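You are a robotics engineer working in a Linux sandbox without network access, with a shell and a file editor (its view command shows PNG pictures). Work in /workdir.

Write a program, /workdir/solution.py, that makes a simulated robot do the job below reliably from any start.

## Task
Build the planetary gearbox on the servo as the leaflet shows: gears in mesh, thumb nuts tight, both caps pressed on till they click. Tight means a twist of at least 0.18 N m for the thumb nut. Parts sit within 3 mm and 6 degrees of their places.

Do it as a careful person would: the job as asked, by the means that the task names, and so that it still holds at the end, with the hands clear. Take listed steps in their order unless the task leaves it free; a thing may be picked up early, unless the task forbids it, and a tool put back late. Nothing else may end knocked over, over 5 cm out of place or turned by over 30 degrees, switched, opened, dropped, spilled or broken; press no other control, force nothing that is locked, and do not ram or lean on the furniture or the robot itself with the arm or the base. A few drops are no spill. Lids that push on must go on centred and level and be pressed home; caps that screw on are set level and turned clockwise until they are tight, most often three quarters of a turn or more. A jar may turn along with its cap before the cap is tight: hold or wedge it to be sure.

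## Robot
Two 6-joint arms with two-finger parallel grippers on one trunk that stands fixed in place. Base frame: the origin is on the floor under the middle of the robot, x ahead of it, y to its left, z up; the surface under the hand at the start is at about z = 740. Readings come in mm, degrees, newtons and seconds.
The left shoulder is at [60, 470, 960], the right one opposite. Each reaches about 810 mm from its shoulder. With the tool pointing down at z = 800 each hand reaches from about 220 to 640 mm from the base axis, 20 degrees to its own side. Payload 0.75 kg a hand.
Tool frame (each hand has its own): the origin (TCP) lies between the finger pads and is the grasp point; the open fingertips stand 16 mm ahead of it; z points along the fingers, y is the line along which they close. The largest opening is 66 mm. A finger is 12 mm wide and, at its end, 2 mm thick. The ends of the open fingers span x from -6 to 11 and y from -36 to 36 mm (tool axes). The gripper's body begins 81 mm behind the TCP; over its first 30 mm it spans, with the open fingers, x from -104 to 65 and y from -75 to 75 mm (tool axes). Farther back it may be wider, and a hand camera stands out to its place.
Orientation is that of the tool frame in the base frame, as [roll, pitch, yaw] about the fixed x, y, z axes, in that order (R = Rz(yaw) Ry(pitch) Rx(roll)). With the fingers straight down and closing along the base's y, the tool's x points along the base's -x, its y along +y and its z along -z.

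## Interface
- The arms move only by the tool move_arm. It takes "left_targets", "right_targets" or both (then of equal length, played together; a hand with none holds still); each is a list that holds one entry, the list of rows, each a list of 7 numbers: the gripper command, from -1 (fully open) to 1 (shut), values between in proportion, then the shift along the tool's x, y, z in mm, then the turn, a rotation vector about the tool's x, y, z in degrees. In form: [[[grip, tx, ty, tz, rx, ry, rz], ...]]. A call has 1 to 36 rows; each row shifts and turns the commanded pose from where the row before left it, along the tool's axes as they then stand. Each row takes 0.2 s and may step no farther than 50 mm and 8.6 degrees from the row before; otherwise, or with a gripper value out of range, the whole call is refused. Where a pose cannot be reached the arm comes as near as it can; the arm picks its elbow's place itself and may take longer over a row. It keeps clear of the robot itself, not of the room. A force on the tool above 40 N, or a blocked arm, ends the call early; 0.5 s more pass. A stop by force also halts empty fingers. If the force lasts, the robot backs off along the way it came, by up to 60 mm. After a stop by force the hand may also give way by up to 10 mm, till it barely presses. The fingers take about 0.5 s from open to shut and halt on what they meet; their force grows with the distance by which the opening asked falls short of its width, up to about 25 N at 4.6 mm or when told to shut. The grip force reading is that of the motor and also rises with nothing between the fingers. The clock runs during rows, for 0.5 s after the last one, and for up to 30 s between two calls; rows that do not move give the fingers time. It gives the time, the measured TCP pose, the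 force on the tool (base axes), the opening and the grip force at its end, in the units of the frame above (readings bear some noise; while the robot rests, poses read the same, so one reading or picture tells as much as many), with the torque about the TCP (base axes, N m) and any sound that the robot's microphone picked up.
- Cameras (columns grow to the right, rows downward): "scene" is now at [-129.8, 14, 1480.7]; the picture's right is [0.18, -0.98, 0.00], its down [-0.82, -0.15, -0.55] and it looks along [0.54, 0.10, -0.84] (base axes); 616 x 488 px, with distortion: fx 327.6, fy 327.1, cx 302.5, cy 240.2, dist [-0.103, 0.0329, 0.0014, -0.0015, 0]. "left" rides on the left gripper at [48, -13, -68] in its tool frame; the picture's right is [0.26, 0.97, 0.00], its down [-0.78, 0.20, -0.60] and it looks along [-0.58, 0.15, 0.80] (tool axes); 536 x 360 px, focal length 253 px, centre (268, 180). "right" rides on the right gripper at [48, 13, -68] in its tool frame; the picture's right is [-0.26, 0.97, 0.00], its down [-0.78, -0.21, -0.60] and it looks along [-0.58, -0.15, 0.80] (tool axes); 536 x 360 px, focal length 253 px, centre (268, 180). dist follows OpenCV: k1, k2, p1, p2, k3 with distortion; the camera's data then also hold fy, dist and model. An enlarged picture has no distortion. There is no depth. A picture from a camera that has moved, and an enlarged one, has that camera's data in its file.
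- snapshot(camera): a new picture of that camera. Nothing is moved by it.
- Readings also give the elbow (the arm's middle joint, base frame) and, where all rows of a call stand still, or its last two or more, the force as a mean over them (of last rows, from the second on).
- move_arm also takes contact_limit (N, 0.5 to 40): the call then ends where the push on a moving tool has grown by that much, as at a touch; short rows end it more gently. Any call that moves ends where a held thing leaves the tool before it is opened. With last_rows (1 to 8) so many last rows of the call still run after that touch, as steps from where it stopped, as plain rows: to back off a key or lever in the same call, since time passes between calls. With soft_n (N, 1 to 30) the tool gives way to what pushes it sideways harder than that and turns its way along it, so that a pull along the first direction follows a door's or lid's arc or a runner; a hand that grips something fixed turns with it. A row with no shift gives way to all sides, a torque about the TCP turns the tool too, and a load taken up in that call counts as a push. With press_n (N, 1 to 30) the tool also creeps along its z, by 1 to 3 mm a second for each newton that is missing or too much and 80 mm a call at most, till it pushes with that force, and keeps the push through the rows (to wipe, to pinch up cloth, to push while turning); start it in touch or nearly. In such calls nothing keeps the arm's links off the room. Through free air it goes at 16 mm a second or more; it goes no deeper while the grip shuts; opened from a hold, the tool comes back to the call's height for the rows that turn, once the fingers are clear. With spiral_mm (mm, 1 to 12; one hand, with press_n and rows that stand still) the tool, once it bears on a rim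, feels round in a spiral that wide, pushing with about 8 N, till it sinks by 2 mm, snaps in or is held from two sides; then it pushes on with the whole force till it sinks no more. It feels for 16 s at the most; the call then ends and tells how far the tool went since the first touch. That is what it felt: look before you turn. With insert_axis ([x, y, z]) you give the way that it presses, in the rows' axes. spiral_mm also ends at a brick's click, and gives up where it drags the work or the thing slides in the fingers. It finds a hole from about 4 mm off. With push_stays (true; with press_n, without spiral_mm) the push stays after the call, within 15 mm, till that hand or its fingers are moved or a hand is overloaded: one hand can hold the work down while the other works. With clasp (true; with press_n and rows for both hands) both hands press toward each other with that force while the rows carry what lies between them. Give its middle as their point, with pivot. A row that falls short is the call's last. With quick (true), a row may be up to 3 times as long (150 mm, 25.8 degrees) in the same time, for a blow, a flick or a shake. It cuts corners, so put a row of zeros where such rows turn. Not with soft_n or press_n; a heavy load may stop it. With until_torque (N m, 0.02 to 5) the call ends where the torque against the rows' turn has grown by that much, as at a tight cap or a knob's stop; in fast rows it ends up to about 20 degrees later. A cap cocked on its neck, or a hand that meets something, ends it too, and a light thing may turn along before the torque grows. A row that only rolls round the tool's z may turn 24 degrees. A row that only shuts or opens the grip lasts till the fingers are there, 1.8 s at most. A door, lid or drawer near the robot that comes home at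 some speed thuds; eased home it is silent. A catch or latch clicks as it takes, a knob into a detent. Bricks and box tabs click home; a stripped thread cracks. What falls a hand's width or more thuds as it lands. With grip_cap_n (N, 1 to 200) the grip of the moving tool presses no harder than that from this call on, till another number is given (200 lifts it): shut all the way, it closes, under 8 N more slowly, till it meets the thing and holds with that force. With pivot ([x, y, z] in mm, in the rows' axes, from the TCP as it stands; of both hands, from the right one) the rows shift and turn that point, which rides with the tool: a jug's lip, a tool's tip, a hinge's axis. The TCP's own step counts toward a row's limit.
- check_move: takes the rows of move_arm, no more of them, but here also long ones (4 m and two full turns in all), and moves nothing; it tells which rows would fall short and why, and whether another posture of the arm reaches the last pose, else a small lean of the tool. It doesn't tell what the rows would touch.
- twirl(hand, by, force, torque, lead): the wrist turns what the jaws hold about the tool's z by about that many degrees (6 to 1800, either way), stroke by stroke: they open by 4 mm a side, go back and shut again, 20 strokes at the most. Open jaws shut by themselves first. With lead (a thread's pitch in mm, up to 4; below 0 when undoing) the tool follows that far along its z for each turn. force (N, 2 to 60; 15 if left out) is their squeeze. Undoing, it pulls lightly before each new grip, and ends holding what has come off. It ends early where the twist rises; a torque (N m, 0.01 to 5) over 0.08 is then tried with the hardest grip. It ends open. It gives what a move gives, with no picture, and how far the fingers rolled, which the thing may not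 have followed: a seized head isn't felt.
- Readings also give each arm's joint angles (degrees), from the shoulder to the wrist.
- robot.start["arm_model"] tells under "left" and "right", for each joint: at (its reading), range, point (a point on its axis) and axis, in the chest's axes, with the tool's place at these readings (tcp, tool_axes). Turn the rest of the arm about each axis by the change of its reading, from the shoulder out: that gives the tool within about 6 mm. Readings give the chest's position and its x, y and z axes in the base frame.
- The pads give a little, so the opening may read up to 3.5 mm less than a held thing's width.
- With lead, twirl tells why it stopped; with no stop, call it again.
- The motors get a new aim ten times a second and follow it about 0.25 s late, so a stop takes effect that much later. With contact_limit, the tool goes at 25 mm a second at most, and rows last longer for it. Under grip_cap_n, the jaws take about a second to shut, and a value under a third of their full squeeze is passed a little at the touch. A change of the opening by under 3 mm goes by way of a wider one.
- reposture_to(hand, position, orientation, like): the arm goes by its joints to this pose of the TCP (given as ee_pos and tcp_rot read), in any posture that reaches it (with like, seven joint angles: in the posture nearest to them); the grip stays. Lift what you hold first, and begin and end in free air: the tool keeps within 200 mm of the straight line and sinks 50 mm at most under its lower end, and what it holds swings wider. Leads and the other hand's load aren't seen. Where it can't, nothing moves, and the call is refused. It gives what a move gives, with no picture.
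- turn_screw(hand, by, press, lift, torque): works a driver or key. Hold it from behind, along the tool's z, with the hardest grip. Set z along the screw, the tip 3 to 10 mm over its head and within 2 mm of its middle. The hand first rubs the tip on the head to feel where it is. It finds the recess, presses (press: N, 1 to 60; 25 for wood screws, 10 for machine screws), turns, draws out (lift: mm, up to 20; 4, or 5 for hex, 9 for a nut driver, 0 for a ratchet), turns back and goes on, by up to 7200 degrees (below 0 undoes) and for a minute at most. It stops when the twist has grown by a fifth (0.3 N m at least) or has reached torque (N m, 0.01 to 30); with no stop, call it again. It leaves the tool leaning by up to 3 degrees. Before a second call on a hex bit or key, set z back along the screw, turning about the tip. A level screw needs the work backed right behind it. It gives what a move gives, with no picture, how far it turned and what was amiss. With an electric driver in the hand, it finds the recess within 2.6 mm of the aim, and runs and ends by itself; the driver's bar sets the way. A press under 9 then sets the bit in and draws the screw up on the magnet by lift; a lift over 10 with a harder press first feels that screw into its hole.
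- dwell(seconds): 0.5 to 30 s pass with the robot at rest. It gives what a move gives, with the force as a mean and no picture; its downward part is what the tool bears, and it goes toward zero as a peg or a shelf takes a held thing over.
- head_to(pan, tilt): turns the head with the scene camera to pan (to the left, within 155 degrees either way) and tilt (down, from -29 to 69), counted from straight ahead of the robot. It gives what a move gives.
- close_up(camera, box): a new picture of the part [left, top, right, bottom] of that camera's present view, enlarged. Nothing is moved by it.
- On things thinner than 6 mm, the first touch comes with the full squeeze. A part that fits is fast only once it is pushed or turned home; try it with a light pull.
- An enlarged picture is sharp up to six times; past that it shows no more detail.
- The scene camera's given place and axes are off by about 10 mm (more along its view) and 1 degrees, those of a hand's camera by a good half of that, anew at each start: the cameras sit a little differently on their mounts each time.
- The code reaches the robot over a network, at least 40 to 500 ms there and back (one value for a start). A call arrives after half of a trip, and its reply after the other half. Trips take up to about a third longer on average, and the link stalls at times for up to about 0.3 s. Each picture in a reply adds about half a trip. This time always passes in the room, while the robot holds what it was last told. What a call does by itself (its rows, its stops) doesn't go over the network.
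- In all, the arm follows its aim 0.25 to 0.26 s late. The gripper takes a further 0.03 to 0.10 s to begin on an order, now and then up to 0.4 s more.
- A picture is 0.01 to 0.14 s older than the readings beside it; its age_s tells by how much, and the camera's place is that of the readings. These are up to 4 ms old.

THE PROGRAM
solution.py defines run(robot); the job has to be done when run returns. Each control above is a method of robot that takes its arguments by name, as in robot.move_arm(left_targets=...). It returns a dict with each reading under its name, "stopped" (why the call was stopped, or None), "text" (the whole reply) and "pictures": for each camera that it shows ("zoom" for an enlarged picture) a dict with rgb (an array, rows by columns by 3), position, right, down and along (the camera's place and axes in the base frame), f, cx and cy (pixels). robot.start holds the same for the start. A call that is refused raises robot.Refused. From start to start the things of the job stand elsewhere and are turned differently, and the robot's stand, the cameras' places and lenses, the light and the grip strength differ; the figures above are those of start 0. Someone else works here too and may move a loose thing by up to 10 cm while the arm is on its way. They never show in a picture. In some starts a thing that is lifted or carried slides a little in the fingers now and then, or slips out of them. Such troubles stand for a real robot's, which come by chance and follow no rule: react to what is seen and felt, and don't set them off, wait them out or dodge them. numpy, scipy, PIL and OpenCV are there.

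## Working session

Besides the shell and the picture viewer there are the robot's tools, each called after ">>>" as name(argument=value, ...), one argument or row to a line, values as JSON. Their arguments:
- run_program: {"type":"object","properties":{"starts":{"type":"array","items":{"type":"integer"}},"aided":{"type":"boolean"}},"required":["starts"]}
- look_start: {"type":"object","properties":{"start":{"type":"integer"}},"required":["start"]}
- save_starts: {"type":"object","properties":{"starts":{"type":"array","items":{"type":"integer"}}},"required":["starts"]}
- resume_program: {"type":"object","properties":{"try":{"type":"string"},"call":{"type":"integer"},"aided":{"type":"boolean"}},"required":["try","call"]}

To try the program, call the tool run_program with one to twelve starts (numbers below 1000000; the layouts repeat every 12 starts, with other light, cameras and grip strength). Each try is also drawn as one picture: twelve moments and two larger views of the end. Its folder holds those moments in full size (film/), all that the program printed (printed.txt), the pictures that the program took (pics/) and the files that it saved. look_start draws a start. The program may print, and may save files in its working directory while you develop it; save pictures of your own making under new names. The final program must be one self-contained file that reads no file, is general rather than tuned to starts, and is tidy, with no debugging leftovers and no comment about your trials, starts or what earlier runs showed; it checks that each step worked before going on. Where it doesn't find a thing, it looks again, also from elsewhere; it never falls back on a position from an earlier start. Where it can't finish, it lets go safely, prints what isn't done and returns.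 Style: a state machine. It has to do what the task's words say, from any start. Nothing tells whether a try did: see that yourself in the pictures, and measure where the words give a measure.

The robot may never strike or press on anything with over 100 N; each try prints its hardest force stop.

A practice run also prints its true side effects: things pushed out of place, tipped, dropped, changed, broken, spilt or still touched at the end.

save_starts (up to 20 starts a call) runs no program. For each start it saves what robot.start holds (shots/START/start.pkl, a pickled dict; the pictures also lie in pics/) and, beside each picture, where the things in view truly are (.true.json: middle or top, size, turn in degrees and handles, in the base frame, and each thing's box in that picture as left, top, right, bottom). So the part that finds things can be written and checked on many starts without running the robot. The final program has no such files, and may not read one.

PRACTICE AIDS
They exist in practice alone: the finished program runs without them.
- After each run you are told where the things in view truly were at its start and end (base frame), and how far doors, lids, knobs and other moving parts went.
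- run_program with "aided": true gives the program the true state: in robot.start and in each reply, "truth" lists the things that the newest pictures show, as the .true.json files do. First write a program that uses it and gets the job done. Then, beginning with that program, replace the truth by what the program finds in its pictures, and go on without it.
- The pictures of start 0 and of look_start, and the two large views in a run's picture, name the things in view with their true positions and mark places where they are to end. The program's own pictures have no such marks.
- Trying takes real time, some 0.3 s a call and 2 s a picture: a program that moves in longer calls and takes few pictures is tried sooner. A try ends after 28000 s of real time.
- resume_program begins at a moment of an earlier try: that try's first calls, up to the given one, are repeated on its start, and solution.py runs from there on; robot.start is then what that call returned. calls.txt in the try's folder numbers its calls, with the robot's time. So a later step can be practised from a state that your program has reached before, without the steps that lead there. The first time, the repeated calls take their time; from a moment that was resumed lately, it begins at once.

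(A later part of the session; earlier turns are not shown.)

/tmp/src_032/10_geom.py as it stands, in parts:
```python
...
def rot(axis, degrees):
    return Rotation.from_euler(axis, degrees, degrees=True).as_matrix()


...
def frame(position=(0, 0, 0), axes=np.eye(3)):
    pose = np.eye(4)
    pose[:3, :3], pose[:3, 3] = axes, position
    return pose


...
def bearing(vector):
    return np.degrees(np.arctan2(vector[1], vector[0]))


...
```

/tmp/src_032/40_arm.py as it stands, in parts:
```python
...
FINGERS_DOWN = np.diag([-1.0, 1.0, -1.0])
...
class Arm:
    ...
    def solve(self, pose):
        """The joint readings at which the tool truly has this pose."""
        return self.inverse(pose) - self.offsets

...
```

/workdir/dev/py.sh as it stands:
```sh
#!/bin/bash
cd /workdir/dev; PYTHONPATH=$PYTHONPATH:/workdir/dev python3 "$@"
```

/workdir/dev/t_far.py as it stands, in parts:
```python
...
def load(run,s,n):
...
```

View /tmp/m.png

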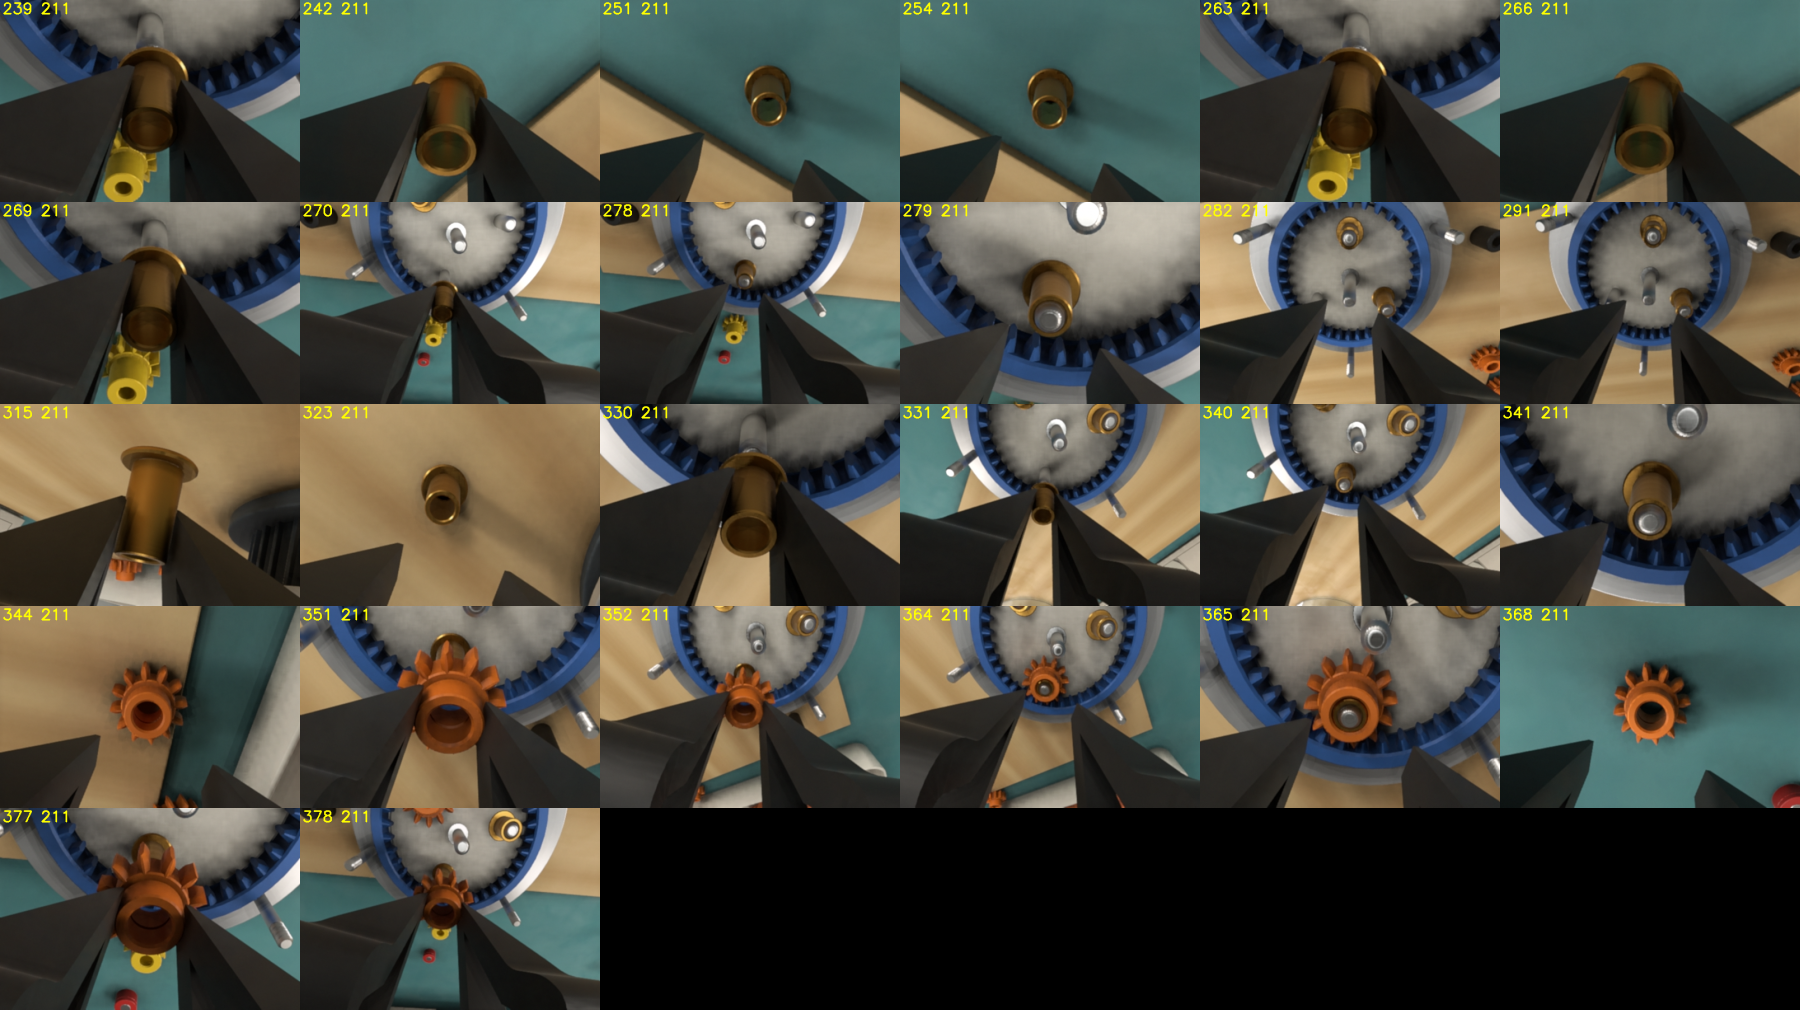

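```bash
cd /workdir/dev; cat src/70_plan.py; cat src/40_arm.py
```

```text
# ---------------------------------------------------------------- planning grasps and ways

HOVER, OVERTURNED, WORST_GRASP = 55.0, 135.0, 75.0
TILTS = (0, 12, 24, 34, 42, 49, 52, 55, 62, 70, 78, 90, -24, -34, -42, -48, -56, -66, -76, -90)
HAND_BODY = np.array(
    [(x, y, z) for x, z in ((-32, -81), (-5, -81), (22, -81), (-32, -105), (22, -105)) for y in np.linspace(-75, 75, 9)]
    + [(x, y, z) for x, z in ((-55, -90), (-80, -92), (-104, -94), (-106, -112), (-100, -130)) for y in (-24, 0, 24)]
    + [(x, y, z) for x, z in ((40, -68), (56, -65), (65, -73), (65, -90), (45, -110)) for y in (-25, 0, 25)]
    + [(*polar(42, angle), z) for angle in range(0, 360, 45) for z in (-150, -195, -240)], float)


def hand_points(width, fine=False):
    """Points that outline the hand in the tool's frame, the fingertips first; no thin post passes between `fine` ones."""
    fingers = Fingers(width)
    backs = range(0, 66, 5) if fine else (0, 7, 14, 24, 36, 50, 65)
    slices = [fingers.corners(side, back) for back in backs for side in (-1, 1)]
    faces = [np.linspace(corners[k], corners[k + 2], 8)[1:-1] for corners in slices for k in (0, 1) if fine]
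    return np.vstack(slices + faces + [HAND_BODY])


def bulk(part):
    """Upright cylinders (x, y, radius, top, bottom) that hold a part."""
    if part.kind is RING:
        return [(x, y, 8, z, 0) for x, y, z in place(part.pose, drum((48, RING.height)))]
    if lean(part.pose) < 10:
        return [(*part.pose[:2, 3], radius, part.pose[2, 3] + top, 0) for radius, _, top in part.kind.drums]
    hull = place(part.pose, part.kind.hull)
    return [(*part.middle[:2], norm(hull[:, :2] - part.middle[:2], axis=1).max(), hull[:, 2].max(), 0)]


def servo_bulk(servo):
    """Upright cylinders that hold the servo and all that can be on it."""
    x, y, foot = servo[:3, 3]
    return [(x, y, 67, foot + 38, 0), (x, y, SERVO_RADIUS + 1, foot + 93, foot + 38), (x, y, 24, foot + 102, 0)]


def servo_pieces(servo, mounted):
    """Upright cylinders that follow the servo and the parts on it closely, for a hand that has to go in between."""
    posts = [(*place(servo, (x, y, 0))[:2], radius, servo[2, 3] + top, 0) for x, y, radius, _, top in servo_shape().solids]
    posts += [post for kind, point in mounted for post in bulk(Part(kind, servo @ frame(point)))]
    return [(x, y, radius - (3.5 if radius in (8, 17) else 1), top - 2, 0) for x, y, radius, top, _ in posts]


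class Space:
    """What a hand must keep clear of: the bench, upright cylinders on it, and tool poses at which a grasp has failed."""

    def __init__(self, bench, posts, failures=()):
        self.bench, self.posts, self.failures = bench, np.array([(0, 0, 0, 0, 0)] + posts, float), failures

    def gap_to_things(self, points):
        x, y, radius, top, bottom = self.posts.T[:, :, None]
        upright = np.maximum(points[:, 2] - top, bottom - points[:, 2])
        return np.maximum(np.hypot(points[:, 0] - x, points[:, 1] - y) - radius, upright).min()

    def gap_to_bench(self, points):
        return (points[:, 2] - self.bench.level(points, 2)).min()

    def trespass(self, points):
        """How deep low points reach in among the large things, whose heights are not known."""
        return np.minimum(8 - self.bench.clear(points), (self.bench.table + 110 - points[:, 2]) / 2).max()

    def crowding(self, pose, points):
        """A cost that grows as the hand comes near things."""
        points = place(pose, points)
        return (max(0, 7 - self.gap_to_things(points)) ** 2 + max(0, 7 - self.gap_to_bench(points[24:])) ** 2
                + 4 * max(0, 1 - self.gap_to_bench(points[:24])) ** 2 + 0.8 * max(0, self.trespass(points)))


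def upright_frame(pose):
    """A part's pose with the spin about its own axis taken out."""
    tilt = np.cross((0, 0, 1), pose[:3, 2])
    axis = tilt / norm(tilt) if norm(tilt) > 1e-6 else np.array([1.0, 0, 0])
    return frame(pose[:3, 3], nudge(np.r_[0, 0, 0, axis * lean(pose)])[:3, :3])


class Grasp:
    """A way to take a part: the fingers close across `yaw`, and lean by `tilt` about the line along which they close."""

    def __init__(self, arm, part, yaw, tilt, reverse=False):
        self.arm, self.part, self.yaw, self.tilt, self.cost = arm, part, yaw, tilt, np.inf
        kind = part.kind
        self.part_pose = base = part.overturned if reverse else part.pose
        self.waist, hold = kind.waist, kind.hold
        radius, bottom, top = max(kind.drums)
        if lean(base) > OVERTURNED:
            base, self.waist, hold = part.overturned, 2 * radius, max(kind.height - bottom - 9, 2)
        elif abs(tilt) > 72 and top - bottom > 5:
            self.waist, hold = 2 * radius, (bottom + top) / 2 - 4
        elif part.aboard:
            hold = kind.height - 5.5
        self.opening = min(self.waist + (8 if part.aboard else 14), OPEN_WIDTH)
        cos, sin = np.abs(polar(1, tilt))
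        self.pose = (upright_frame(base) @ frame((0, 0, hold + 4 * cos + 5 * sin), rot("z", yaw))
                     @ frame((0, 48.5 * (kind is RING), 0), rot("y", -tilt) @ FINGERS_DOWN)
                     @ frame((-(kind is not NUT) * 1.5 - 2 * sin, 0, -12)))
        self.grip = inv(self.pose) @ self.part_pose

    def assess(self, space):
        """Notes and returns how awkward and how crowded the grasp is, and how badly the camera sees the part before it."""
        if self.pose[2, 2] < -0.54:
            self.cost = max(awkwardness(self.arm, self.pose), awkwardness(self.arm, self.backed(HOVER)))
        if self.cost < np.inf:
            points, backs = hand_points(self.opening, self.part.aboard), range(0, 56, 6) if self.part.aboard else (0, 25, HOVER)
            sight = np.linspace(self.part.middle, (self.backed(HOVER) @ self.arm.mount)[:3, 3], 8)[1:]
            self.cost += (max(space.crowding(self.backed(back), points) for back in backs) * (0.6 if self.part.aboard else 1)
                          + np.clip(space.trespass(sight) - 8, 0, 20) + np.clip(4 - space.gap_to_things(sight), 0, 12)
                          + 0.15 * abs(self.tilt) + 20 * (release(self.part.kind, self.grip) >= 90)
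                          + 12 * sum(norm(gap(failure, self.pose)) < 24 for failure in space.failures))
            if self.part.kind is COVER:
                self.cost += 0.8 * max(0, abs(wrap(bearing(inv(self.grip)[:3, 0]), 120)) - 26)    # else no stud hole shows
        return self.cost

    def backed(self, distance):
        return backed(self.pose, distance)

    def sweep(self):
        """The points that the hand passes through on its way in."""
        return np.vstack([place(self.backed(back), hand_points(self.opening)) for back in (0, 25, HOVER)])


def backed(pose, distance):
    """A tool pose drawn back, half along the fingers and half upward."""
    way = np.array([0, 0, 1]) - pose[:3, 2]
    return frame(way * distance / norm(way)) @ pose


def awkwardness(arm, pose):
    """A cost for joint angles near their limits, infinite beyond them, and for a wrist near the robot's trunk."""
    joints = arm.solve(pose)
    if (joints < JOINT_LOW).any() or (joints > JOINT_HIGH).any():
        return np.inf
    x, y, _ = place(pose, (0, 0, -TOOL_LENGTH))
    return (0.03 * abs(joints[5]) + 0.04 * abs(joints[3]) + 0.4 * max(0, 40 - joints[2]) + 0.4 * max(0, 26 - joints[4])
            + 0.5 * max(0, min(220 - x, 270 - abs(y))))


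def grasps(arm, part, space, tilts=TILTS):
    """The grasps that an arm can make, cheapest first. A lying sleeve may be taken by either end."""
    leaning = lean(part.pose)
    lying = 60 < leaning < OVERTURNED
    swing = bearing(part.pose[:3, 2] if 30 < leaning < 150 else part.middle - arm.shoulder)
    tilts = [tilt for tilt in tilts if (30 < abs(tilt) < 56 if leaning > OVERTURNED else lying or abs(tilt) < 56)]
    found = [Grasp(arm, part, swing + yaw, tilt, reverse) for yaw in range(-180, 180, 15) for tilt in tilts
             for reverse in {False, lying and part.kind is SLEEVE}]
    return sorted((grasp for grasp in found if grasp.assess(space) < WORST_GRASP), key=lambda grasp: grasp.cost)


def slant(grip):
    """The angle between the fingers and the axis of a part that they hold at the pose `grip`."""
    return np.degrees(np.arctan2(grip[0, 2], -grip[2, 2]))


def release(kind, grip):
    """The lean at which a held part is let go. One that the hand cannot stand upright is laid on its side, to be taken anew."""
    rest = max(0, abs(slant(grip)) - (48 if slant(grip) > 0 else 53))
    return rest if rest <= kind.steady else max(90, abs(slant(grip)) - 46)


def footing(kind, grip):
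    """The frame (tool axes) that lies on the bench when a part, held at the pose `grip`, is put down."""
    axes = rot("y", np.sign(slant(grip)) * release(kind, grip)) @ grip[:3, :3]
    hull = place(grip, kind.hull) @ axes
    return frame(axes @ np.r_[hull[:, :2].mean(axis=0), hull[:, 2].min()], axes)


def righting(arm, part, space):
    """How hard it is for an arm to take a lying part so that it can stand it upright."""
    tilts = [(0, 62), (180, -56), (0, min(50 + part.kind.steady, 90))]
    return min(50, *(Grasp(arm, part, bearing(part.pose[:3, 2]) + yaw, tilt).assess(space) for yaw, tilt in tilts))


def way(arm, start, goal, space, points):
    """The stops of the lowest way from one tool pose to another that passes clear over things, level if it can be; or None."""
    ends = [place(pose, points) for pose in (start, goal)]
    near = max(0, *map(space.trespass, ends))
    level_ways = [(height - start[2, 3], height - goal[2, 3]) for height in max(start[2, 3], goal[2, 3]) + np.arange(0, 200, 12)]
    for rises in level_ways + sorted(itertools.product((0, 25, 60, 110), repeat=2), key=sum):
        up, over = (arm.within_reach(raised(pose, rise)) for pose, rise in zip((start, goal), rises))
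        legs = [arm.line(a, b, 25, 12) for a, b in ((start, up), (up, over), (over, goal))]
        joints = np.array([arm.solve(pose) for leg in legs for pose in leg])
        if (joints[:, 3:] < JOINT_LOW[3:] - 2).any() or (joints[:, 3:] > JOINT_HIGH[3:] + 4).any():
            continue
        rising, level, sinking = (np.vstack([place(pose, points) for pose in leg]) for leg in legs)
        if (space.gap_to_things(level) > 14 and space.gap_to_bench(level) > 14 and space.trespass(level) <= near
                and all(space.gap_to_things(leg) > min(space.gap_to_things(end), 10) - 3
                        for leg, end in zip((rising, sinking), ends))):
            return [up, over, goal]
    return None
# ---------------------------------------------------------------- the arms

TOOL_LENGTH, FOREARM, UPPER_ARM, WRIST_REACH = 199.72, 300.0, np.array([59.5, 0.0, 300.0]), 599.0
FINGERS_DOWN = np.diag([-1.0, 1.0, -1.0])
OPEN_WIDTH, FINGERTIP = 66.0, np.array([0.0, 0.0, 16.0])
JOINT_LOW = np.array([-170, -95, 26, -120, 14, -168.0])
JOINT_HIGH = np.array([170, 69, 165, 120, 122, 168.0])
FRICTION = np.array([0.14, 0, 0.38, 0.18, 0.25, 0.25])    # degrees by which a moving joint trails its command
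GIVE = np.array([0, 0.18, 0.28, 0, 0, 0])                 # degrees by which a joint yields to 1 N m
SHOULDER_DROOP, SHOULDER_FRICTION, ELBOW_DROOP = -0.00245, 0.00175, -0.38    # the first two per mm of the wrist's reach


class Arm:
    """One arm: its kinematics with calibrated errors, its camera, and moves that allow for friction."""

    def __init__(self, robot, side):
        self.robot, self.side = robot, side
        self.sign = -1 if side == "left" else 1
        self.shoulder = np.add(robot.start["chest position"], robot.start["arm_model"][side]["point"][1])
        self.offsets = np.zeros(6)
        self.heading = np.zeros(6)
        self.grip = -1.0
        self.held = None
        self.clicked = self.out_of_step = False
        self._read(robot.start)
        self.command = self.forward(self.joints)
        picture = robot.start["pictures"][side]
        self.camera = Camera(robot, side, picture)
        self.mount = self.stated_mount = inv(self.command) @ camera_pose(picture)

    # kinematics

    def forward(self, joints):
        a, b, c, d, e, f = np.radians(joints)
        axes = about_z(self.sign * a) @ about_y(b)
        elbow = self.shoulder + axes @ UPPER_ARM
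        axes = axes @ about_y(c)
        wrist = elbow + FOREARM * axes[:, 2]
        axes = axes @ about_z(self.sign * d) @ about_y(e) @ about_z(self.sign * f)
        return frame(wrist + TOOL_LENGTH * axes[:, 2], axes)

    def inverse(self, pose):
        """Joint angles for a pose; the arm is stretched out where the pose is too far away."""
        wrist = pose[:3, 3] - TOOL_LENGTH * pose[:3, 2] - self.shoulder
        upper, crook = norm(UPPER_ARM), np.arctan2(UPPER_ARM[0], UPPER_ARM[2])
        bend = np.arccos(np.clip((wrist @ wrist - upper ** 2 - FOREARM ** 2) / (2 * upper * FOREARM), -1, 1))
        swing = np.arctan2(wrist[1], wrist[0])
        lift = (np.arctan2(np.hypot(*wrist[:2]), wrist[2]) - crook
                - np.arctan2(FOREARM * np.sin(bend), upper + FOREARM * np.cos(bend)))
        hand = (about_z(swing) @ about_y(lift + bend + crook)).T @ pose[:3, :3]
        return np.degrees([self.sign * swing, lift, bend + crook, self.sign * np.arctan2(hand[1, 2], hand[0, 2]),
                           np.arccos(np.clip(hand[2, 2], -1, 1)), self.sign * np.arctan2(hand[2, 1], -hand[2, 0])])

    def solve(self, pose):
        """The joint readings at which the tool truly has this pose."""
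        return self.inverse(pose) - self.offsets

    def reaches(self, pose, spare=0.0):
        """Whether the joints stay within their ranges; `spare` degrees below zero widen these."""
        joints = self.solve(pose)
        return bool((joints >= JOINT_LOW + spare).all() and (joints <= JOINT_HIGH - min(spare, 0) / 2).all())

    def within_reach(self, pose):
        """A pose, drawn in toward the shoulder if the arm would be all but stretched there."""
        wrist = pose[:3, 3] - TOOL_LENGTH * pose[:3, 2] - self.shoulder
        excess = np.hypot(*wrist[:2]) - np.sqrt(max(WRIST_REACH ** 2 - wrist[2] ** 2, 0))
        return frame((*polar(-max(excess, 0), bearing(wrist)), 0)) @ pose

    def distance(self, point):
        return np.hypot(*(point[:2] - self.shoulder[:2]))

    def stance(self, point, tilt=0.0, roll=0.0):
        """A tool pose with the fingers down, tilted outward and rolled; at roll 0 the camera is on the near side."""
        swing = bearing(np.asarray(point) - self.shoulder)
        return frame(point, rot("z", swing) @ rot("y", -tilt) @ rot("z", roll) @ FINGERS_DOWN)

    def _attitude(self, pose):
        axes = rot("z", -bearing(pose[:3, 3] - self.shoulder)) @ pose[:3, :3] @ FINGERS_DOWN
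        return Rotation.from_matrix(axes).as_euler("XYZ", degrees=True)

    def _with_attitude(self, point, attitude):
        return frame(point, rot("z", bearing(point - self.shoulder)) @ rot("XYZ", attitude) @ FINGERS_DOWN)

    @property
    def tool(self):
        return self.forward(self.joints + self.offsets)

    # readings

    def _polish(self, joints, pose):
        """Joint angles that agree with a pose reading, which has finer steps than they have."""
        here = self.forward(joints)
        rows = np.array([gap(here, self.forward(joints + 0.01 * unit)) * 100 for unit in np.eye(6)]).T
        return joints + np.linalg.solve(rows.T @ rows + 0.3 * np.eye(6), rows.T @ gap(here, pose))

    def _read(self, reply):
        side = self.side
        pose = frame(reply[side + "_ee_pos"], rot("xyz", reply[side + "_tcp_rot"]))
        self.joints = self._polish(np.delete(reply[side + "_joint angles"], 2), pose)
        self.width = reply[side + "_width"]
        self.force = np.array(reply[side + "_wrist_force"])
        self.twist = self.tool[:3, 2] @ reply[side + "_moment"]
        for sound in re.findall("snap|click|pop", "".join(re.findall("heard:.*", reply["text"]))):
            self.clicked = sound != "pop"
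        self.reply = reply

    # moves

    def lead(self, joints):
        """How far the command must lie beyond a joint's angle for it to get there, against weight and friction."""
        reach = 306 * np.sin(np.radians(joints[1] + 11.2)) + FOREARM * np.sin(np.radians(joints[1] + joints[2]))
        shoulder = reach * (SHOULDER_DROOP + self.heading[1] * SHOULDER_FRICTION)
        return self.heading * FRICTION + [0, shoulder, ELBOW_DROOP, 0, 0, 0]

    def send(self, commands, stride=48.0, **options):
        """Plays commanded poses as rows of at most `stride` mm. Tells whether all of them ran."""
        rows = []
        for command in commands:
            step = gap(self.command, command)
            count = int(max(norm(step[:3]) / stride, norm(step[3:]) / 8.4)) + 1
            for k in range(count, 0, -1):
                step = gap(self.command, command) / k
                rows.append([float(self.grip), *map(float, step)])
                self.command = self.command @ nudge(step)
        return self._play(rows, **options)

    def _play(self, rows, **options):
        for first in range(0, len(rows), 36):
            self._read(self.robot.move_arm(**{self.side + "_targets": [rows[first:first + 36]]}, **options))
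            if self.reply["stopped"] or "out of reach" in self.reply["text"]:
                self.heading, self.command, self.out_of_step = np.zeros(6), self.forward(self.joints), True
                return False
        return True

    def follow(self, path, still=0, **options):
        """Goes through joint readings, leading each joint by the amount that friction holds it back."""
        last, aim, commands = self.joints, self.inverse(self.command), []
        for joints in path:
            moving = np.abs(joints - last) > 0.04
            self.heading = np.where(moving, np.sign(joints - last), self.heading)
            last = np.where(moving, joints, last)
            aim = np.where(moving, joints + self.lead(joints), aim)
            aim[2] = max(aim[2], 15)
            commands.append(self.forward(aim))
        return self.send(commands + commands[-1:] * still, **options)

    def roll(self, degrees, rate=24.0, **options):
        """Turns the hand about its own axis by `rate` degrees a row. Tells whether all rows ran."""
        count = int(abs(degrees) / rate) + 1
        self.command = self.command @ nudge([0, 0, 0, 0, 0, degrees])
        return self._play([[float(self.grip), 0, 0, 0, 0, 0, float(degrees / count)]] * count, **options)

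    def press(self, newtons):
        """Pushes straight down on what the tool touches, by bending the joints that bear such a force."""
        levers = np.array([self.tool[2, 3] - self.forward(self.joints + self.offsets + 0.01 * unit)[2, 3] for unit in np.eye(6)])
        bend = GIVE * newtons * levers / 1000 / np.radians(0.01)
        self.heading[1:3] = 1
        start = self.inverse(self.command)
        goal = np.where(GIVE > 0, self.joints + self.lead(self.joints) + bend, start)
        return self.send([self.forward(start + (goal - start) * share) for share in (0.25, 0.5, 0.75, 1, 1, 1)])

    def line(self, start, goal, step=40.0, turn=7.0):
        """Tool poses along a straight line."""
        first, last = self._attitude(start), self._attitude(goal)
        run = goal[:3, 3] - start[:3, 3]
        count = int(max(norm(run) / step, norm(last - first) / turn)) + 1
        return [self._with_attitude(start[:3, 3] + share * run, first + share * (last - first))
                for share in np.arange(1, count + 1) / count]

    def move(self, *goals, step=40.0, ease=4.0):
        """Goes through free air by straight lines, slowly over the last `ease` mm."""
        stops = [self.tool, *goals]
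        if not self.reaches(goals[-1], -9):
            raise Trouble(f"the {self.side} arm cannot get there")
        path = [self.solve(pose) for start, goal in zip(stops, goals) for pose in self.line(start, goal, step)]
        before = path[-2] if len(path) > 1 else self.joints
        length = max(norm(gap(self.forward(before), self.forward(path[-1])) * [1, 1, 1, 2, 2, 2]), 1e-6)
        if length > 2 * ease:
            path[-1:-1] = [path[-1] + (before - path[-1]) * ease * k / length for k in (1.0, 0.3)]
        if not self.follow(path, still=1):
            raise Trouble(f"the {self.side} arm was stopped on its way")

    def settle(self, goal, across=0.6, along=1.5, tries=6):
        """Corrects small errors until the fingertips are within the given mm of the goal, sideways and in height."""
        if self.out_of_step:
            self.synchronise()
        trims = np.zeros(6)
        for attempt in range(tries):
            miss = place(self.tool, FINGERTIP) - place(goal, FINGERTIP)
            twist = norm(gap(self.tool, goal)[3:])
            log("   settle", miss, twist, self.solve(goal) - self.joints, self.heading.astype(int))  #D
            if max(np.hypot(*miss[:2]) / across, abs(miss[2]) / along, twist / 1.2) < 1 + 0.12 * attempt:
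                return
            joints = self._cheapest(goal)
            asked = joints - self.joints
            trims *= (trims * asked > 0) & (np.abs(asked) > 0.04)
            self.follow([joints + trims], still=1, stride=9)
            short = np.clip(joints - self.joints, -0.5, 0.5)
            trims = np.where(short * asked > 0.6 * np.minimum(asked ** 2, 0.25), np.clip(trims + 0.7 * short, -0.5, 0.5), 0)
        if norm(place(self.tool, FINGERTIP) - place(goal, FINGERTIP)) > across + along + 3:
            raise Trouble(f"the {self.side} hand is held off its aim")

    def _cheapest(self, goal):
        """Joint readings that bring the fingertips to the goal while the wrist, which sticks and slips, stays as it is."""
        joints = self.solve(goal)
        keep = np.abs(joints - self.joints) < [0, 0, 0, 0.45, 0.45, 0.6]
        joints = np.where(keep, self.joints, joints)
        tips = [place(self.forward(joints + self.offsets + 0.01 * unit), FINGERTIP) for unit in np.eye(7, 6, -1)[:4]]
        rows = (np.array(tips[1:]) - tips[0]).T * 100
        joints[:3] += np.linalg.solve(rows.T @ rows + 0.05 * np.eye(3), rows.T @ (place(goal, FINGERTIP) - tips[0]))
        return joints

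    def synchronise(self):
        """Makes the commanded pose known again, by naming it outright. For free air only."""
        self.heading, self.out_of_step = np.zeros(6), False
        self.command = command = self.forward(self.joints + self.lead(self.joints))
        self._read(self.robot.reposture_to(
            hand=self.side, position=command[:3, 3].tolist(), like=self.reply[self.side + "_joint angles"],
            orientation=Rotation.from_matrix(command[:3, :3]).as_euler("xyz", degrees=True).tolist()))

    def relax(self):
        """Takes all push out of the joints, leaving the tool where it is."""
        self.heading = np.zeros(6)
        self.send([self.forward(self.joints + self.lead(self.joints))], stride=9)

    def jaws(self, width, **options):
        """Opens the fingers to a width, or shuts them with width 0."""
        self.grip = 1 - 2 * min(width, OPEN_WIDTH) / OPEN_WIDTH
        self.send([self.command] * 2, **options)

    def look(self, point=None, radius=0.0):
        """A picture from the hand's camera with the fingers left out, enlarged round a ball where one is given."""
        view = self.camera.look(self.tool @ self.mount, point, radius)
        for patch in Fingers(self.width).patches():
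            view.blank(place(inv(self.mount), patch), 1.5 * view.f / self.camera.focal)
        return view
```

```bash
cd /workdir/dev; cat debug.py; cat resume.txt
```

```text
import time as _time, pickle as _pickle, traceback as _tb, os as _os
np.set_printoptions(precision=2, suppress=True, linewidth=220)
_D = dict(t0=_time.time(), t=0.0, n=0, log=None, pics=[], truth=None, k=0)
def log(*a):
    s = '%4d %6.1f ' % (_D['n'], _D['t']) + ' '.join(('%.2f' % x) if isinstance(x, (float, np.floating)) else str(x) for x in a)
    if _D['log'] is None: print(s)
    else: _D['log'].write(s + '\n'); _D['log'].flush()
def overlay(view, items, sc=1):
    im = cv2.resize(np.ascontiguousarray(view.rgb[:, :, ::-1]), None, fx=sc, fy=sc, interpolation=cv2.INTER_CUBIC)
    for k, (shape, pose) in enumerate(items):
        px = view.trace(shape, pose)[1]
        for u in ((px[view.usable(px)] + .5) * sc - .5).round().astype(int):
            im[u[1], u[0]] = [(255, 0, 255), (0, 255, 0), (255, 255, 0)][k % 3]
    return im
def shot(tag, view, items=(), **extra):
    if _D['log'] is None: return
    _os.makedirs('dbg', exist_ok=True); _D['k'] += 1
    name = 'dbg/%04d_%s' % (_D['n'], tag.replace(' ', '_'))
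    im = overlay(view, items); cv2.putText(im, name[4:], (4, 14), 0, .5, (0, 255, 255), 1); cv2.imwrite(name + '.jpg', im, [1, 92])
    _pickle.dump(dict(png=cv2.imencode('.png', view.rgb)[1], f=view.f, centre=view.centre, free=np.packbits(view.free), eye=getattr(view, 'eye', None), poses=[p for s, p in items], **extra), open(name + '.pkl', 'wb'))
class _Guard(BaseException): pass
class _Spy:
    def __init__(s, r): s._r = r; s.start = r.start; s.Refused = r.Refused; _D['truth'] = r.start.get('truth'); s._f = open('replies.txt', 'w')
    def __getattr__(s, name):
        def call(**k):
            _D['n'] += 1
            if _D['n'] > _D.get('max', 1450) or _time.time() - _D['t0'] > 11000: raise _Guard()
            try: r = getattr(s._r, name)(**k)
            except s._r.Refused as e:
                log('REFUSED', name, e); _D['n'] -= 1; raise
            _D['t'] = r.get('time_s', _D['t'])
            if r.get('truth'): _D['truth'] = r['truth']
            odd = [l for l in r['text'].replace(' | ', '\n').splitlines() if 'stops so far' not in l and not l.startswith(('stops so far', 'time_s', 'left_', 'right_', 'chest', 'head pan', 'left joints', 'right joints', 'taken')) and 'it has an f' not in l]
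            if odd: log('  >>', name, ' | '.join(odd))
            s._f.write('%d %s %s\n%s\n' % (_D['n'], name, {a: (np.round(b, 2).tolist() if 'targets' in a else b) for a, b in k.items()}, r['text'])); s._f.flush()
            return r
        return call
class _P(_pickle.Pickler):
    def persistent_id(s, o):
        if isinstance(o, _Spy): return '_robot'
        if isinstance(o, Seat): return SEATS.index(o)
        if isinstance(o, (type, Kind)):
            for k, v in globals().items():
                if v is o and (isinstance(o, Kind) or o.__module__ == Kind.__module__): return k
class _U(_pickle.Unpickler):
    def persistent_load(s, k): return SEATS[k] if isinstance(k, int) else _D.get('robot') if k == '_robot' else globals().get(k, Job)
def checkpoint(job, tag):
    if _D['log'] is None: return
    _os.makedirs('ck', exist_ok=True); log('==', tag)
    if _os.path.exists('ck/%d.pkl' % _D['n']): return
    _P(open('ck/%d.pkl' % _D['n'], 'wb')).dump((job, tag, _D['n']))
def restore(robot=None, path=None):
    _D['robot'] = robot
    job, tag, _D['n'] = _U(open(path or open('/workdir/dev/resume.txt').read().strip(), 'rb')).load()
    return job, tag
def truth(name=''):
    return [(t['name'][:9], t['centre'], t['tilt'], t['yaw']) for t in _D['truth'] or [] if name in t['name']]
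def wrap_run(inner):
    def outer(robot):
        _D['log'] = open('log.txt', 'w'); t0 = _time.time(); c0 = _time.process_time()
        try: inner(_Spy(robot))
        except (Exception, _Guard):
            log(_tb.format_exc()); print(_tb.format_exc()[-700:])
        log('real %.0f s, cpu %.0f s' % (_time.time() - t0, _time.process_time() - c0))
    return outer
/workdir/runs/016_start0/ck/490.pkl
```

```bash
cd /workdir/dev; cat ../runs/032_start211/pics/378_zoom.json ../runs/032_start211/pics/377_zoom.json; echo; cat > /tmp/p.py <<'E'
from t_far import *
import json,glob,os
run=sorted(glob.glob('/workdir/runs/028_start151'))[0]
cks=sorted(int(os.path.basename(f)[:-4]) for f in glob.glob(run+'/ck/*.pkl'))
c=load('028','151',cks[3]); a=c.left
for n in (377,378,351,352,269):
    j=json.load(open('/workdir/runs/032_start211/pics/%d_zoom.json'%n))
    print(n,j['position'],bearing(np.array(j['along'])),bearing(np.array(j['right'])))
for yaw in range(-180,180,15):
    pose=frame((436,284,840),rot('z',yaw)@FINGERS_DOWN); print(yaw,(pose@a.mount)[:3,3].round(),a.solve(pose).round())
E
./py.sh /tmp/p.py; python3 - <<'E'
import pickle
d=pickle.load(open('/workdir/shots/0/start.pkl','rb')) if __import__('os').path.exists('/workdir/shots/0/start.pkl') else None
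print(d and d['arm_model']['left']['range'])
E
```

```text
{"position": [483.7, 286.5, 934.5], "right": [0.0207, -0.9996, -0.0203], "down": [-0.7956, -0.0288, 0.6052], "along": [-0.6055, 0.0036, -0.7959], "f": 312.8, "cx": 259.3, "cy": 222.3, "age_s": 0.033}{"position": [483.7, 286.4, 934.7], "right": [0.0207, -0.9996, -0.0202], "down": [-0.7958, -0.0287, 0.605], "along": [-0.6053, 0.0035, -0.796], "f": 571.7, "cx": 277.4, "cy": 271.1, "age_s": 0.046}
377 [483.7, 286.4, 934.7] 179.66870478538016 -88.81367232461515
378 [483.7, 286.5, 934.5] 179.65935198037522 -88.81367232461515
351 [460.0, 257.8, 934.9] 57.76256630280221 146.2113851655942
352 [460.0, 257.8, 934.8] 57.77853190551243 146.2113851655942
269 [499.4, 279.2, 928.7] -179.71597196661872 -88.14296690663026
-180 [481. 303. 902.] [  27.   23.  102.   -0.   56. -157.]
-165 [475. 315. 902.] [  27.   23.  102.   -0.   56. -142.]
-150 [466. 324. 902.] [  27.   23.  102.   -0.   56. -127.]
-135 [454. 330. 902.] [  27.   23.  102.   -0.   56. -112.]
-120 [442. 333. 902.] [ 27.  23. 102.  -0.  56. -97.]
-105 [429. 333. 902.] [ 27.  23. 102.  -0.  56. -82.]
-90 [417. 329. 902.] [ 27.  23. 102.  -0.  56. -67.]
-75 [405. 323. 902.] [ 27.  23. 102.  -0.  56. -52.]
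-60 [396. 314. 902.] [ 27.  23. 102.  -0.  56. -37.]
-45 [390. 302. 902.] [ 27.  23. 102.  -0.  56. -22.]
-30 [387. 290. 902.] [ 27.  23. 102.  -0.  56.  -7.]
-15 [387. 277. 902.] [ 27.  23. 102.  -0.  56.   8.]
0 [391. 265. 902.] [ 27.  23. 102.  -0.  56.  23.]
15 [397. 253. 902.] [ 27.  23. 102.  -0.  56.  38.]
30 [406. 244. 902.] [ 27.  23. 102.  -0.  56.  53.]
45 [418. 238. 902.] [ 27.  23. 102.  -0.  56.  68.]
60 [430. 235. 902.] [ 27.  23. 102.  -0.  56.  83.]
75 [443. 235. 902.] [ 27.  23. 102.  -0.  56.  98.]
90 [455. 239. 902.] [ 27.  23. 102.  -0.  56. 113.]
105 [467. 245. 902.] [ 27.  23. 102.  -0.  56. 128.]
120 [476. 254. 902.] [ 27.  23. 102.  -0.  56. 143.]
135 [482. 266. 902.] [ 27.  23. 102.  -0.  56. 158.]
150 [485. 278. 902.] [ 27.  23. 102.  -0.  56. 173.]
165 [485. 291. 902.] [  27.   23.  102.   -0.   56. -172.]
[[-175.0, 175.0], [-104.0, 70.0], [0.0, 0.0], [2.0, 178.0], [-175.0, 175.0], [-105.0, 126.0], [-175.0, 175.0]]
```

```bash
cd /workdir/dev; cat > pm.py <<'E'
import cv2,glob,numpy as np,sys
def m(fs,cols,sc,out='/tmp/m.png'):
    ims=[]
    for f in fs:
        im=cv2.imread(f); im=cv2.resize(im,(536,360)); cv2.putText(im,f.split('/')[-1][:4]+' '+f.split('/')[-3][-3:],(4,24),0,.9,(0,255,255),2); ims.append(cv2.resize(im,None,fx=sc,fy=sc,interpolation=cv2.INTER_AREA))
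    while len(ims)%cols: ims.append(0*ims[0])
    cv2.imwrite(out,np.vstack([np.hstack(ims[i:i+cols]) for i in range(0,len(ims),cols)]))
def pics(run): return sorted(glob.glob('/workdir/runs/'+run+'/pics/*.png'),key=lambda f:int(f.split('/')[-1].split('_')[0]))
E
python3 - <<'E'
import sys; sys.path.insert(0,'/workdir/dev')
from pm import *
m([pics('032_start%d'%s)[-1] for s in range(204,216) if s!=211]+[pics('032_start207')[-2]],4,.8)
E
```

```text
(no output)
```

View /tmp/m.png

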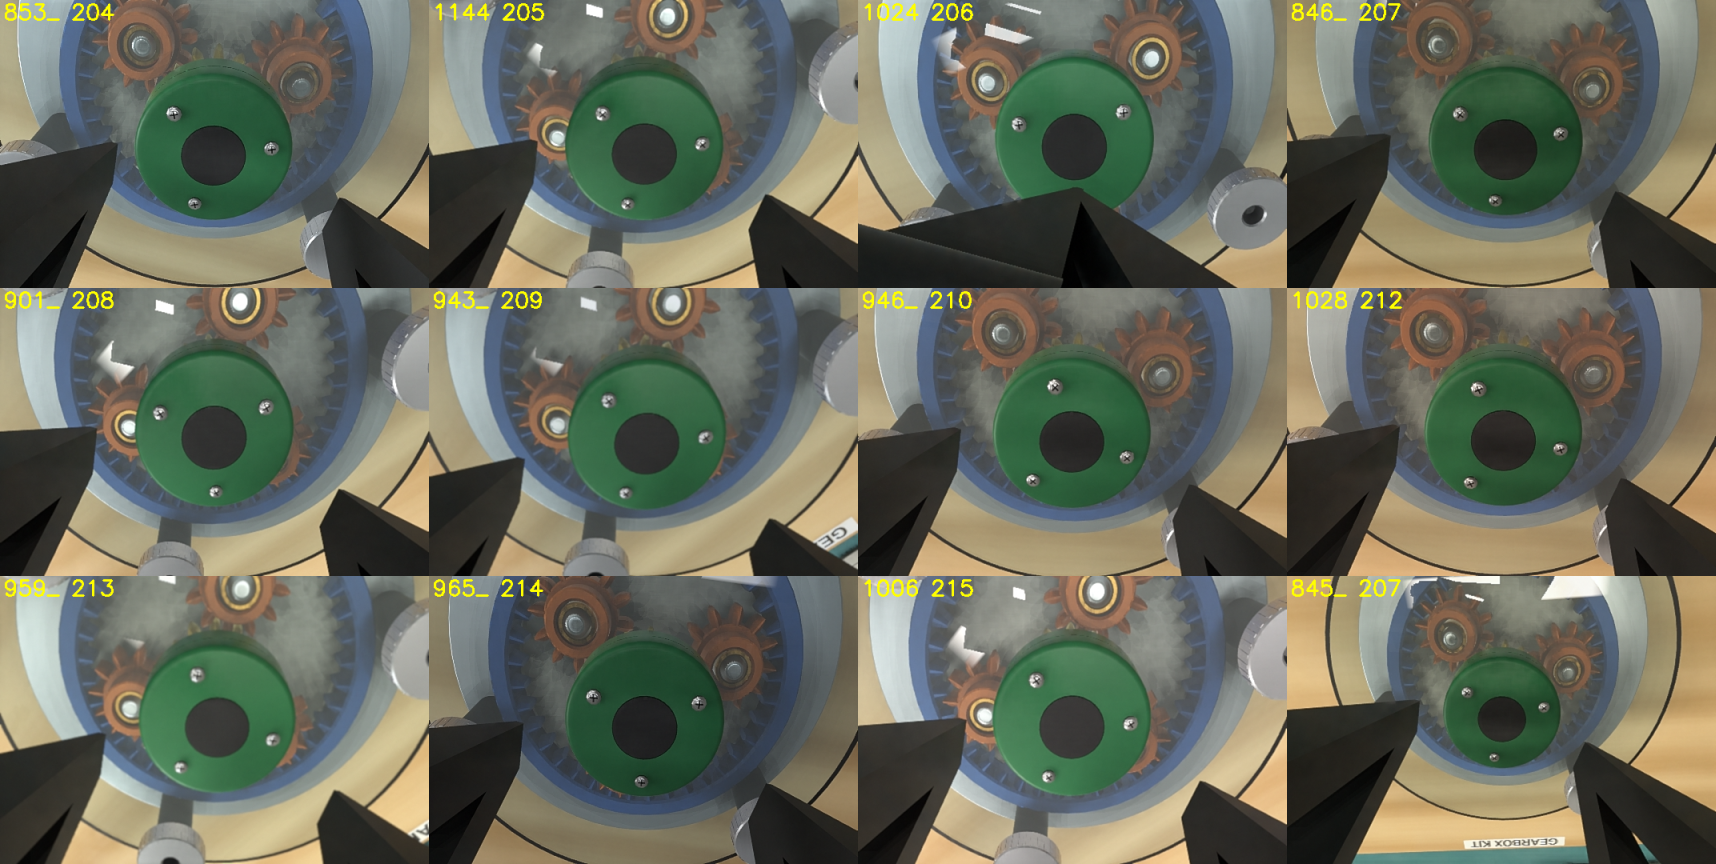

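```bash
cd /workdir/runs; for d in 028_start*; do echo "$d: $(grep -h ' tighten ' $d/log.txt | sed -E 's/.*tighten \[([^]]*)\].*/\1/' | tr '\n' '|' | tr -s ' ')  F=$(grep -h ' gripped ' $d/log.txt | awk '{print $5}' | sort -n | tail -1)"; done
```

```text
028_start140: 0.12 0.19 0.3 |0.09 0.2 0.23|0.21 0.05 0.22|0.14 0.09 0.29|0.22 0.1 0.22|0.16 0.15 0.32|  F=30.50
028_start141: 0.17 0.27 0.37|0.06 0.35 0.26|0.23 0.09 0.31|0.09 0.21 0.33|0.21 0.15 0.22|0.11 0.16 0.33|  F=32.50
028_start142: 0.09 0.22 0.33|0.12 0.26 0.34|0.2 0.15 0.13|0.33 0.14 0.25|0.27 0.33 0.43|0.07 0.32 0.26|  F=32.90
028_start143: 0.18 0.29 0.34|0.05 0.38 0.22|0.17 0.25 0.44|0.06 0.32 0.22|0.15 0.24 0.35|0.09 0.31 0.33|  F=33.80
028_start144:  0.22 0.14 -0.01|0.27 0.15 0.15|0.17 0.05 0.26| 0.2 -0.01 0.28|0.08 0.14 0.25|0.04 0.23 0.27|0.22 0.33 0.21|0.15 0.21 0.11|  F=26.40
028_start145: 0.22 0.29 0.26|0.27 0.22 0.16|0.12 0.28 0.35|0.08 0.3 0.2 |0.06 0.2 0.28|0.13 0.21 0.27|  F=27.90
028_start146: 0.27 0.33 0.36|0.05 0.32 0.1 |0.04 0.18 0.3 |0.11 0.26 0.33|0.09 0.21 0.29|0.14 0.17 0.35|  F=33.60
028_start147:   F=28.40
028_start148: 0.21 0.28 0.11|0.34 0.2 0.11|0.24 0.15 0.19|0.2 0.08 0.33|0.23 0.36 0.28|0.08 0.35 0.33|  F=33.50
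028_start149: 0.19 0.08 0.3 |0.15 0.12 0.37|0.18 0.11 0.28|0.19 0.17 0.38|0.14 0.24 0.37|0.12 0.28 0.32|  F=33.80
028_start150: 0.13 0.22 0.28|0.01 0.17 0.22|0.19 0.31 0.38|0.05 0.28 0.2 |0.2 0.29 0. |0.22 0.22 0.18|  F=27.60
028_start151: 0.18 0.2 0.33|0.08 0.35 0.21|0.16 0.26 0.37|0.09 0.3 0.17|0.24 0.1 0.26|0.13 0.17 0.35|  F=28.80
```

```bash
cd /workdir/dev; cat ../runs/028_start147/printed.txt | head -8; grep -E "survey|TROUBLE|hindr|grasp |inspect|shifted|rethink" ../runs/028_start147/log.txt | cut -c1-260 | tail -32
```

```text
Not done: there is no clear way for the hand
Not done: a planet gear is not fitted
Not done: a sun gear is not fitted
Not done: a magnet cap is not fitted
Not done: a spacer sleeve is not fitted
Not done: a spacer sleeve is not fitted
Not done: a spacer sleeve is not fitted
Not done: a cover is not fitted
 345  597.3 survey cover[610. -63. 756.] 0.94; encoder[329. -28. 745.] 0.91; magnet [511. 430. 753.] 0.90; spacer [346. 304. 752.] 0.84; thumb n[349. 232. 744.] 0.76; thumb n[ 434. -174.  753.] 0.66; spacer [ 554. -171.  761.] 0.65; thumb n[ 610. -178.  753.] 
 356  647.4 hindrances planet gear [1944.2  -762.85  751.94] [] False
 356  647.4 TROUBLE the planet gear cannot be brought within reach
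 360  653.0 == survey
 370  657.1 survey cover[610. -63. 756.] 0.94; encoder[329. -28. 745.] 0.91; magnet [511. 430. 753.] 0.90; spacer [346. 304. 752.] 0.85; thumb n[349. 232. 744.] 0.75; thumb n[ 434. -174.  753.] 0.66; thumb n[ 610. -178.  753.] 0.65; spacer [ 554. -171.  761.] 
 378  657.1 survey cover[610. -63. 756.] 0.94; encoder[329. -28. 745.] 0.91; magnet [511. 430. 753.] 0.91; spacer [346. 304. 752.] 0.85; thumb n[349. 232. 744.] 0.76; spacer [ 554. -171.  761.] 0.67; thumb n[ 434. -174.  753.] 0.66; thumb n[ 610. -178.  753.] 
 392  712.2 grasp left planet gear [518.1  505.8  752.26] -283.69 -66 64.33 land
 395  721.4 inspect planet gear 0.00 moved [26.25 54.18 -1.59] lean 0.08 z -6.58
 395  721.4 TROUBLE the planet gear is not where it was seen
 400  728.5 == survey
 410  734.4 survey cover[610. -63. 756.] 0.94; encoder[329. -28. 745.] 0.91; magnet [511. 430. 753.] 0.90; spacer [346. 304. 752.] 0.84; thumb n[349. 232. 744.] 0.75; thumb n[ 434. -174.  753.] 0.66; thumb n[ 610. -178.  753.] 0.65; spacer [ 554. -171.  761.] 
 418  734.4 survey cover[610. -63. 756.] 0.94; encoder[329. -28. 745.] 0.91; magnet [511. 430. 753.] 0.90; spacer [346. 304. 752.] 0.84; thumb n[349. 232. 744.] 0.76; thumb n[ 434. -174.  753.] 0.66; thumb n[ 610. -178.  753.] 0.65; spacer [ 554. -171.  761.] 
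 429  787.7 hindrances planet gear [1960.58 -779.02  752.04] [] False
 429  787.7 TROUBLE the planet gear cannot be brought within reach
 433  793.4 == survey
 443  797.5 survey cover[610. -63. 756.] 0.94; encoder[329. -28. 745.] 0.91; magnet [511. 430. 753.] 0.91; spacer [346. 304. 752.] 0.84; thumb n[349. 232. 744.] 0.76; thumb n[ 434. -174.  753.] 0.66; spacer [ 554. -171.  761.] 0.65; thumb n[ 610. -178.  753.] 
 451  797.5 survey cover[610. -63. 756.] 0.94; encoder[329. -28. 745.] 0.91; magnet [511. 430. 753.] 0.90; spacer [346. 304. 752.] 0.85; thumb n[349. 232. 744.] 0.76; thumb n[ 434. -174.  753.] 0.66; spacer [ 554. -171.  761.] 0.65; thumb n[ 610. -178.  753.] 
 465  853.3 grasp left planet gear [533.14 501.32 753.21] -252.07 -66 54.36 land
 468  864.0 inspect planet gear 0.16 moved [ 6.77 13.04 19.54] lean 28.14 z 16.80
 468  864.0 TROUBLE the planet gear is not where it was seen
 472  870.0 == survey
 482  876.5 survey cover[610. -63. 756.] 0.94; encoder[329. -28. 745.] 0.91; magnet [511. 430. 753.] 0.90; spacer [346. 304. 752.] 0.85; thumb n[349. 232. 744.] 0.76; thumb n[ 434. -174.  753.] 0.66; thumb n[ 610. -178.  753.] 0.65; spacer [ 554. -171.  761.] 
 490  876.5 survey cover[610. -63. 756.] 0.94; encoder[329. -28. 745.] 0.91; magnet [511. 430. 753.] 0.90; spacer [346. 304. 752.] 0.85; thumb n[349. 232. 744.] 0.75; thumb n[ 434. -174.  753.] 0.66; thumb n[ 610. -178.  753.] 0.65; spacer [ 554. -171.  761.] 
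 508  942.5 TROUBLE there is no clear way for the hand
 511  945.8 == survey
 521  950.7 survey cover[610. -63. 756.] 0.94; encoder[329. -28. 745.] 0.91; magnet [511. 430. 753.] 0.90; spacer [346. 304. 752.] 0.85; thumb n[349. 232. 744.] 0.76; thumb n[ 434. -174.  753.] 0.66; thumb n[ 610. -178.  753.] 0.65; spacer [ 554. -171.  761.] 
 529  950.7 survey cover[610. -63. 756.] 0.94; encoder[329. -28. 745.] 0.91; magnet [511. 430. 753.] 0.90; spacer [346. 304. 752.] 0.84; thumb n[349. 232. 744.] 0.76; thumb n[ 434. -174.  753.] 0.66; spacer [ 554. -171.  761.] 0.65; thumb n[ 610. -178.  753.] 
 547 1016.9 TROUBLE there is no clear way for the hand
 550 1020.0 == survey
 560 1024.9 survey cover[610. -63. 756.] 0.94; encoder[329. -28. 745.] 0.91; magnet [511. 430. 753.] 0.90; spacer [346. 304. 752.] 0.84; thumb n[349. 232. 744.] 0.75; thumb n[ 434. -174.  753.] 0.66; thumb n[ 610. -178.  753.] 0.65; spacer [ 554. -171.  761.] 
 568 1024.9 survey cover[610. -63. 756.] 0.94; encoder[329. -28. 745.] 0.91; magnet [511. 430. 753.] 0.90; spacer [346. 304. 752.] 0.85; thumb n[349. 232. 744.] 0.76; thumb n[ 434. -174.  753.] 0.67; thumb n[ 610. -178.  753.] 0.65; spacer [ 554. -171.  761.] 
 586 1086.6 TROUBLE there is no clear way for the hand
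```

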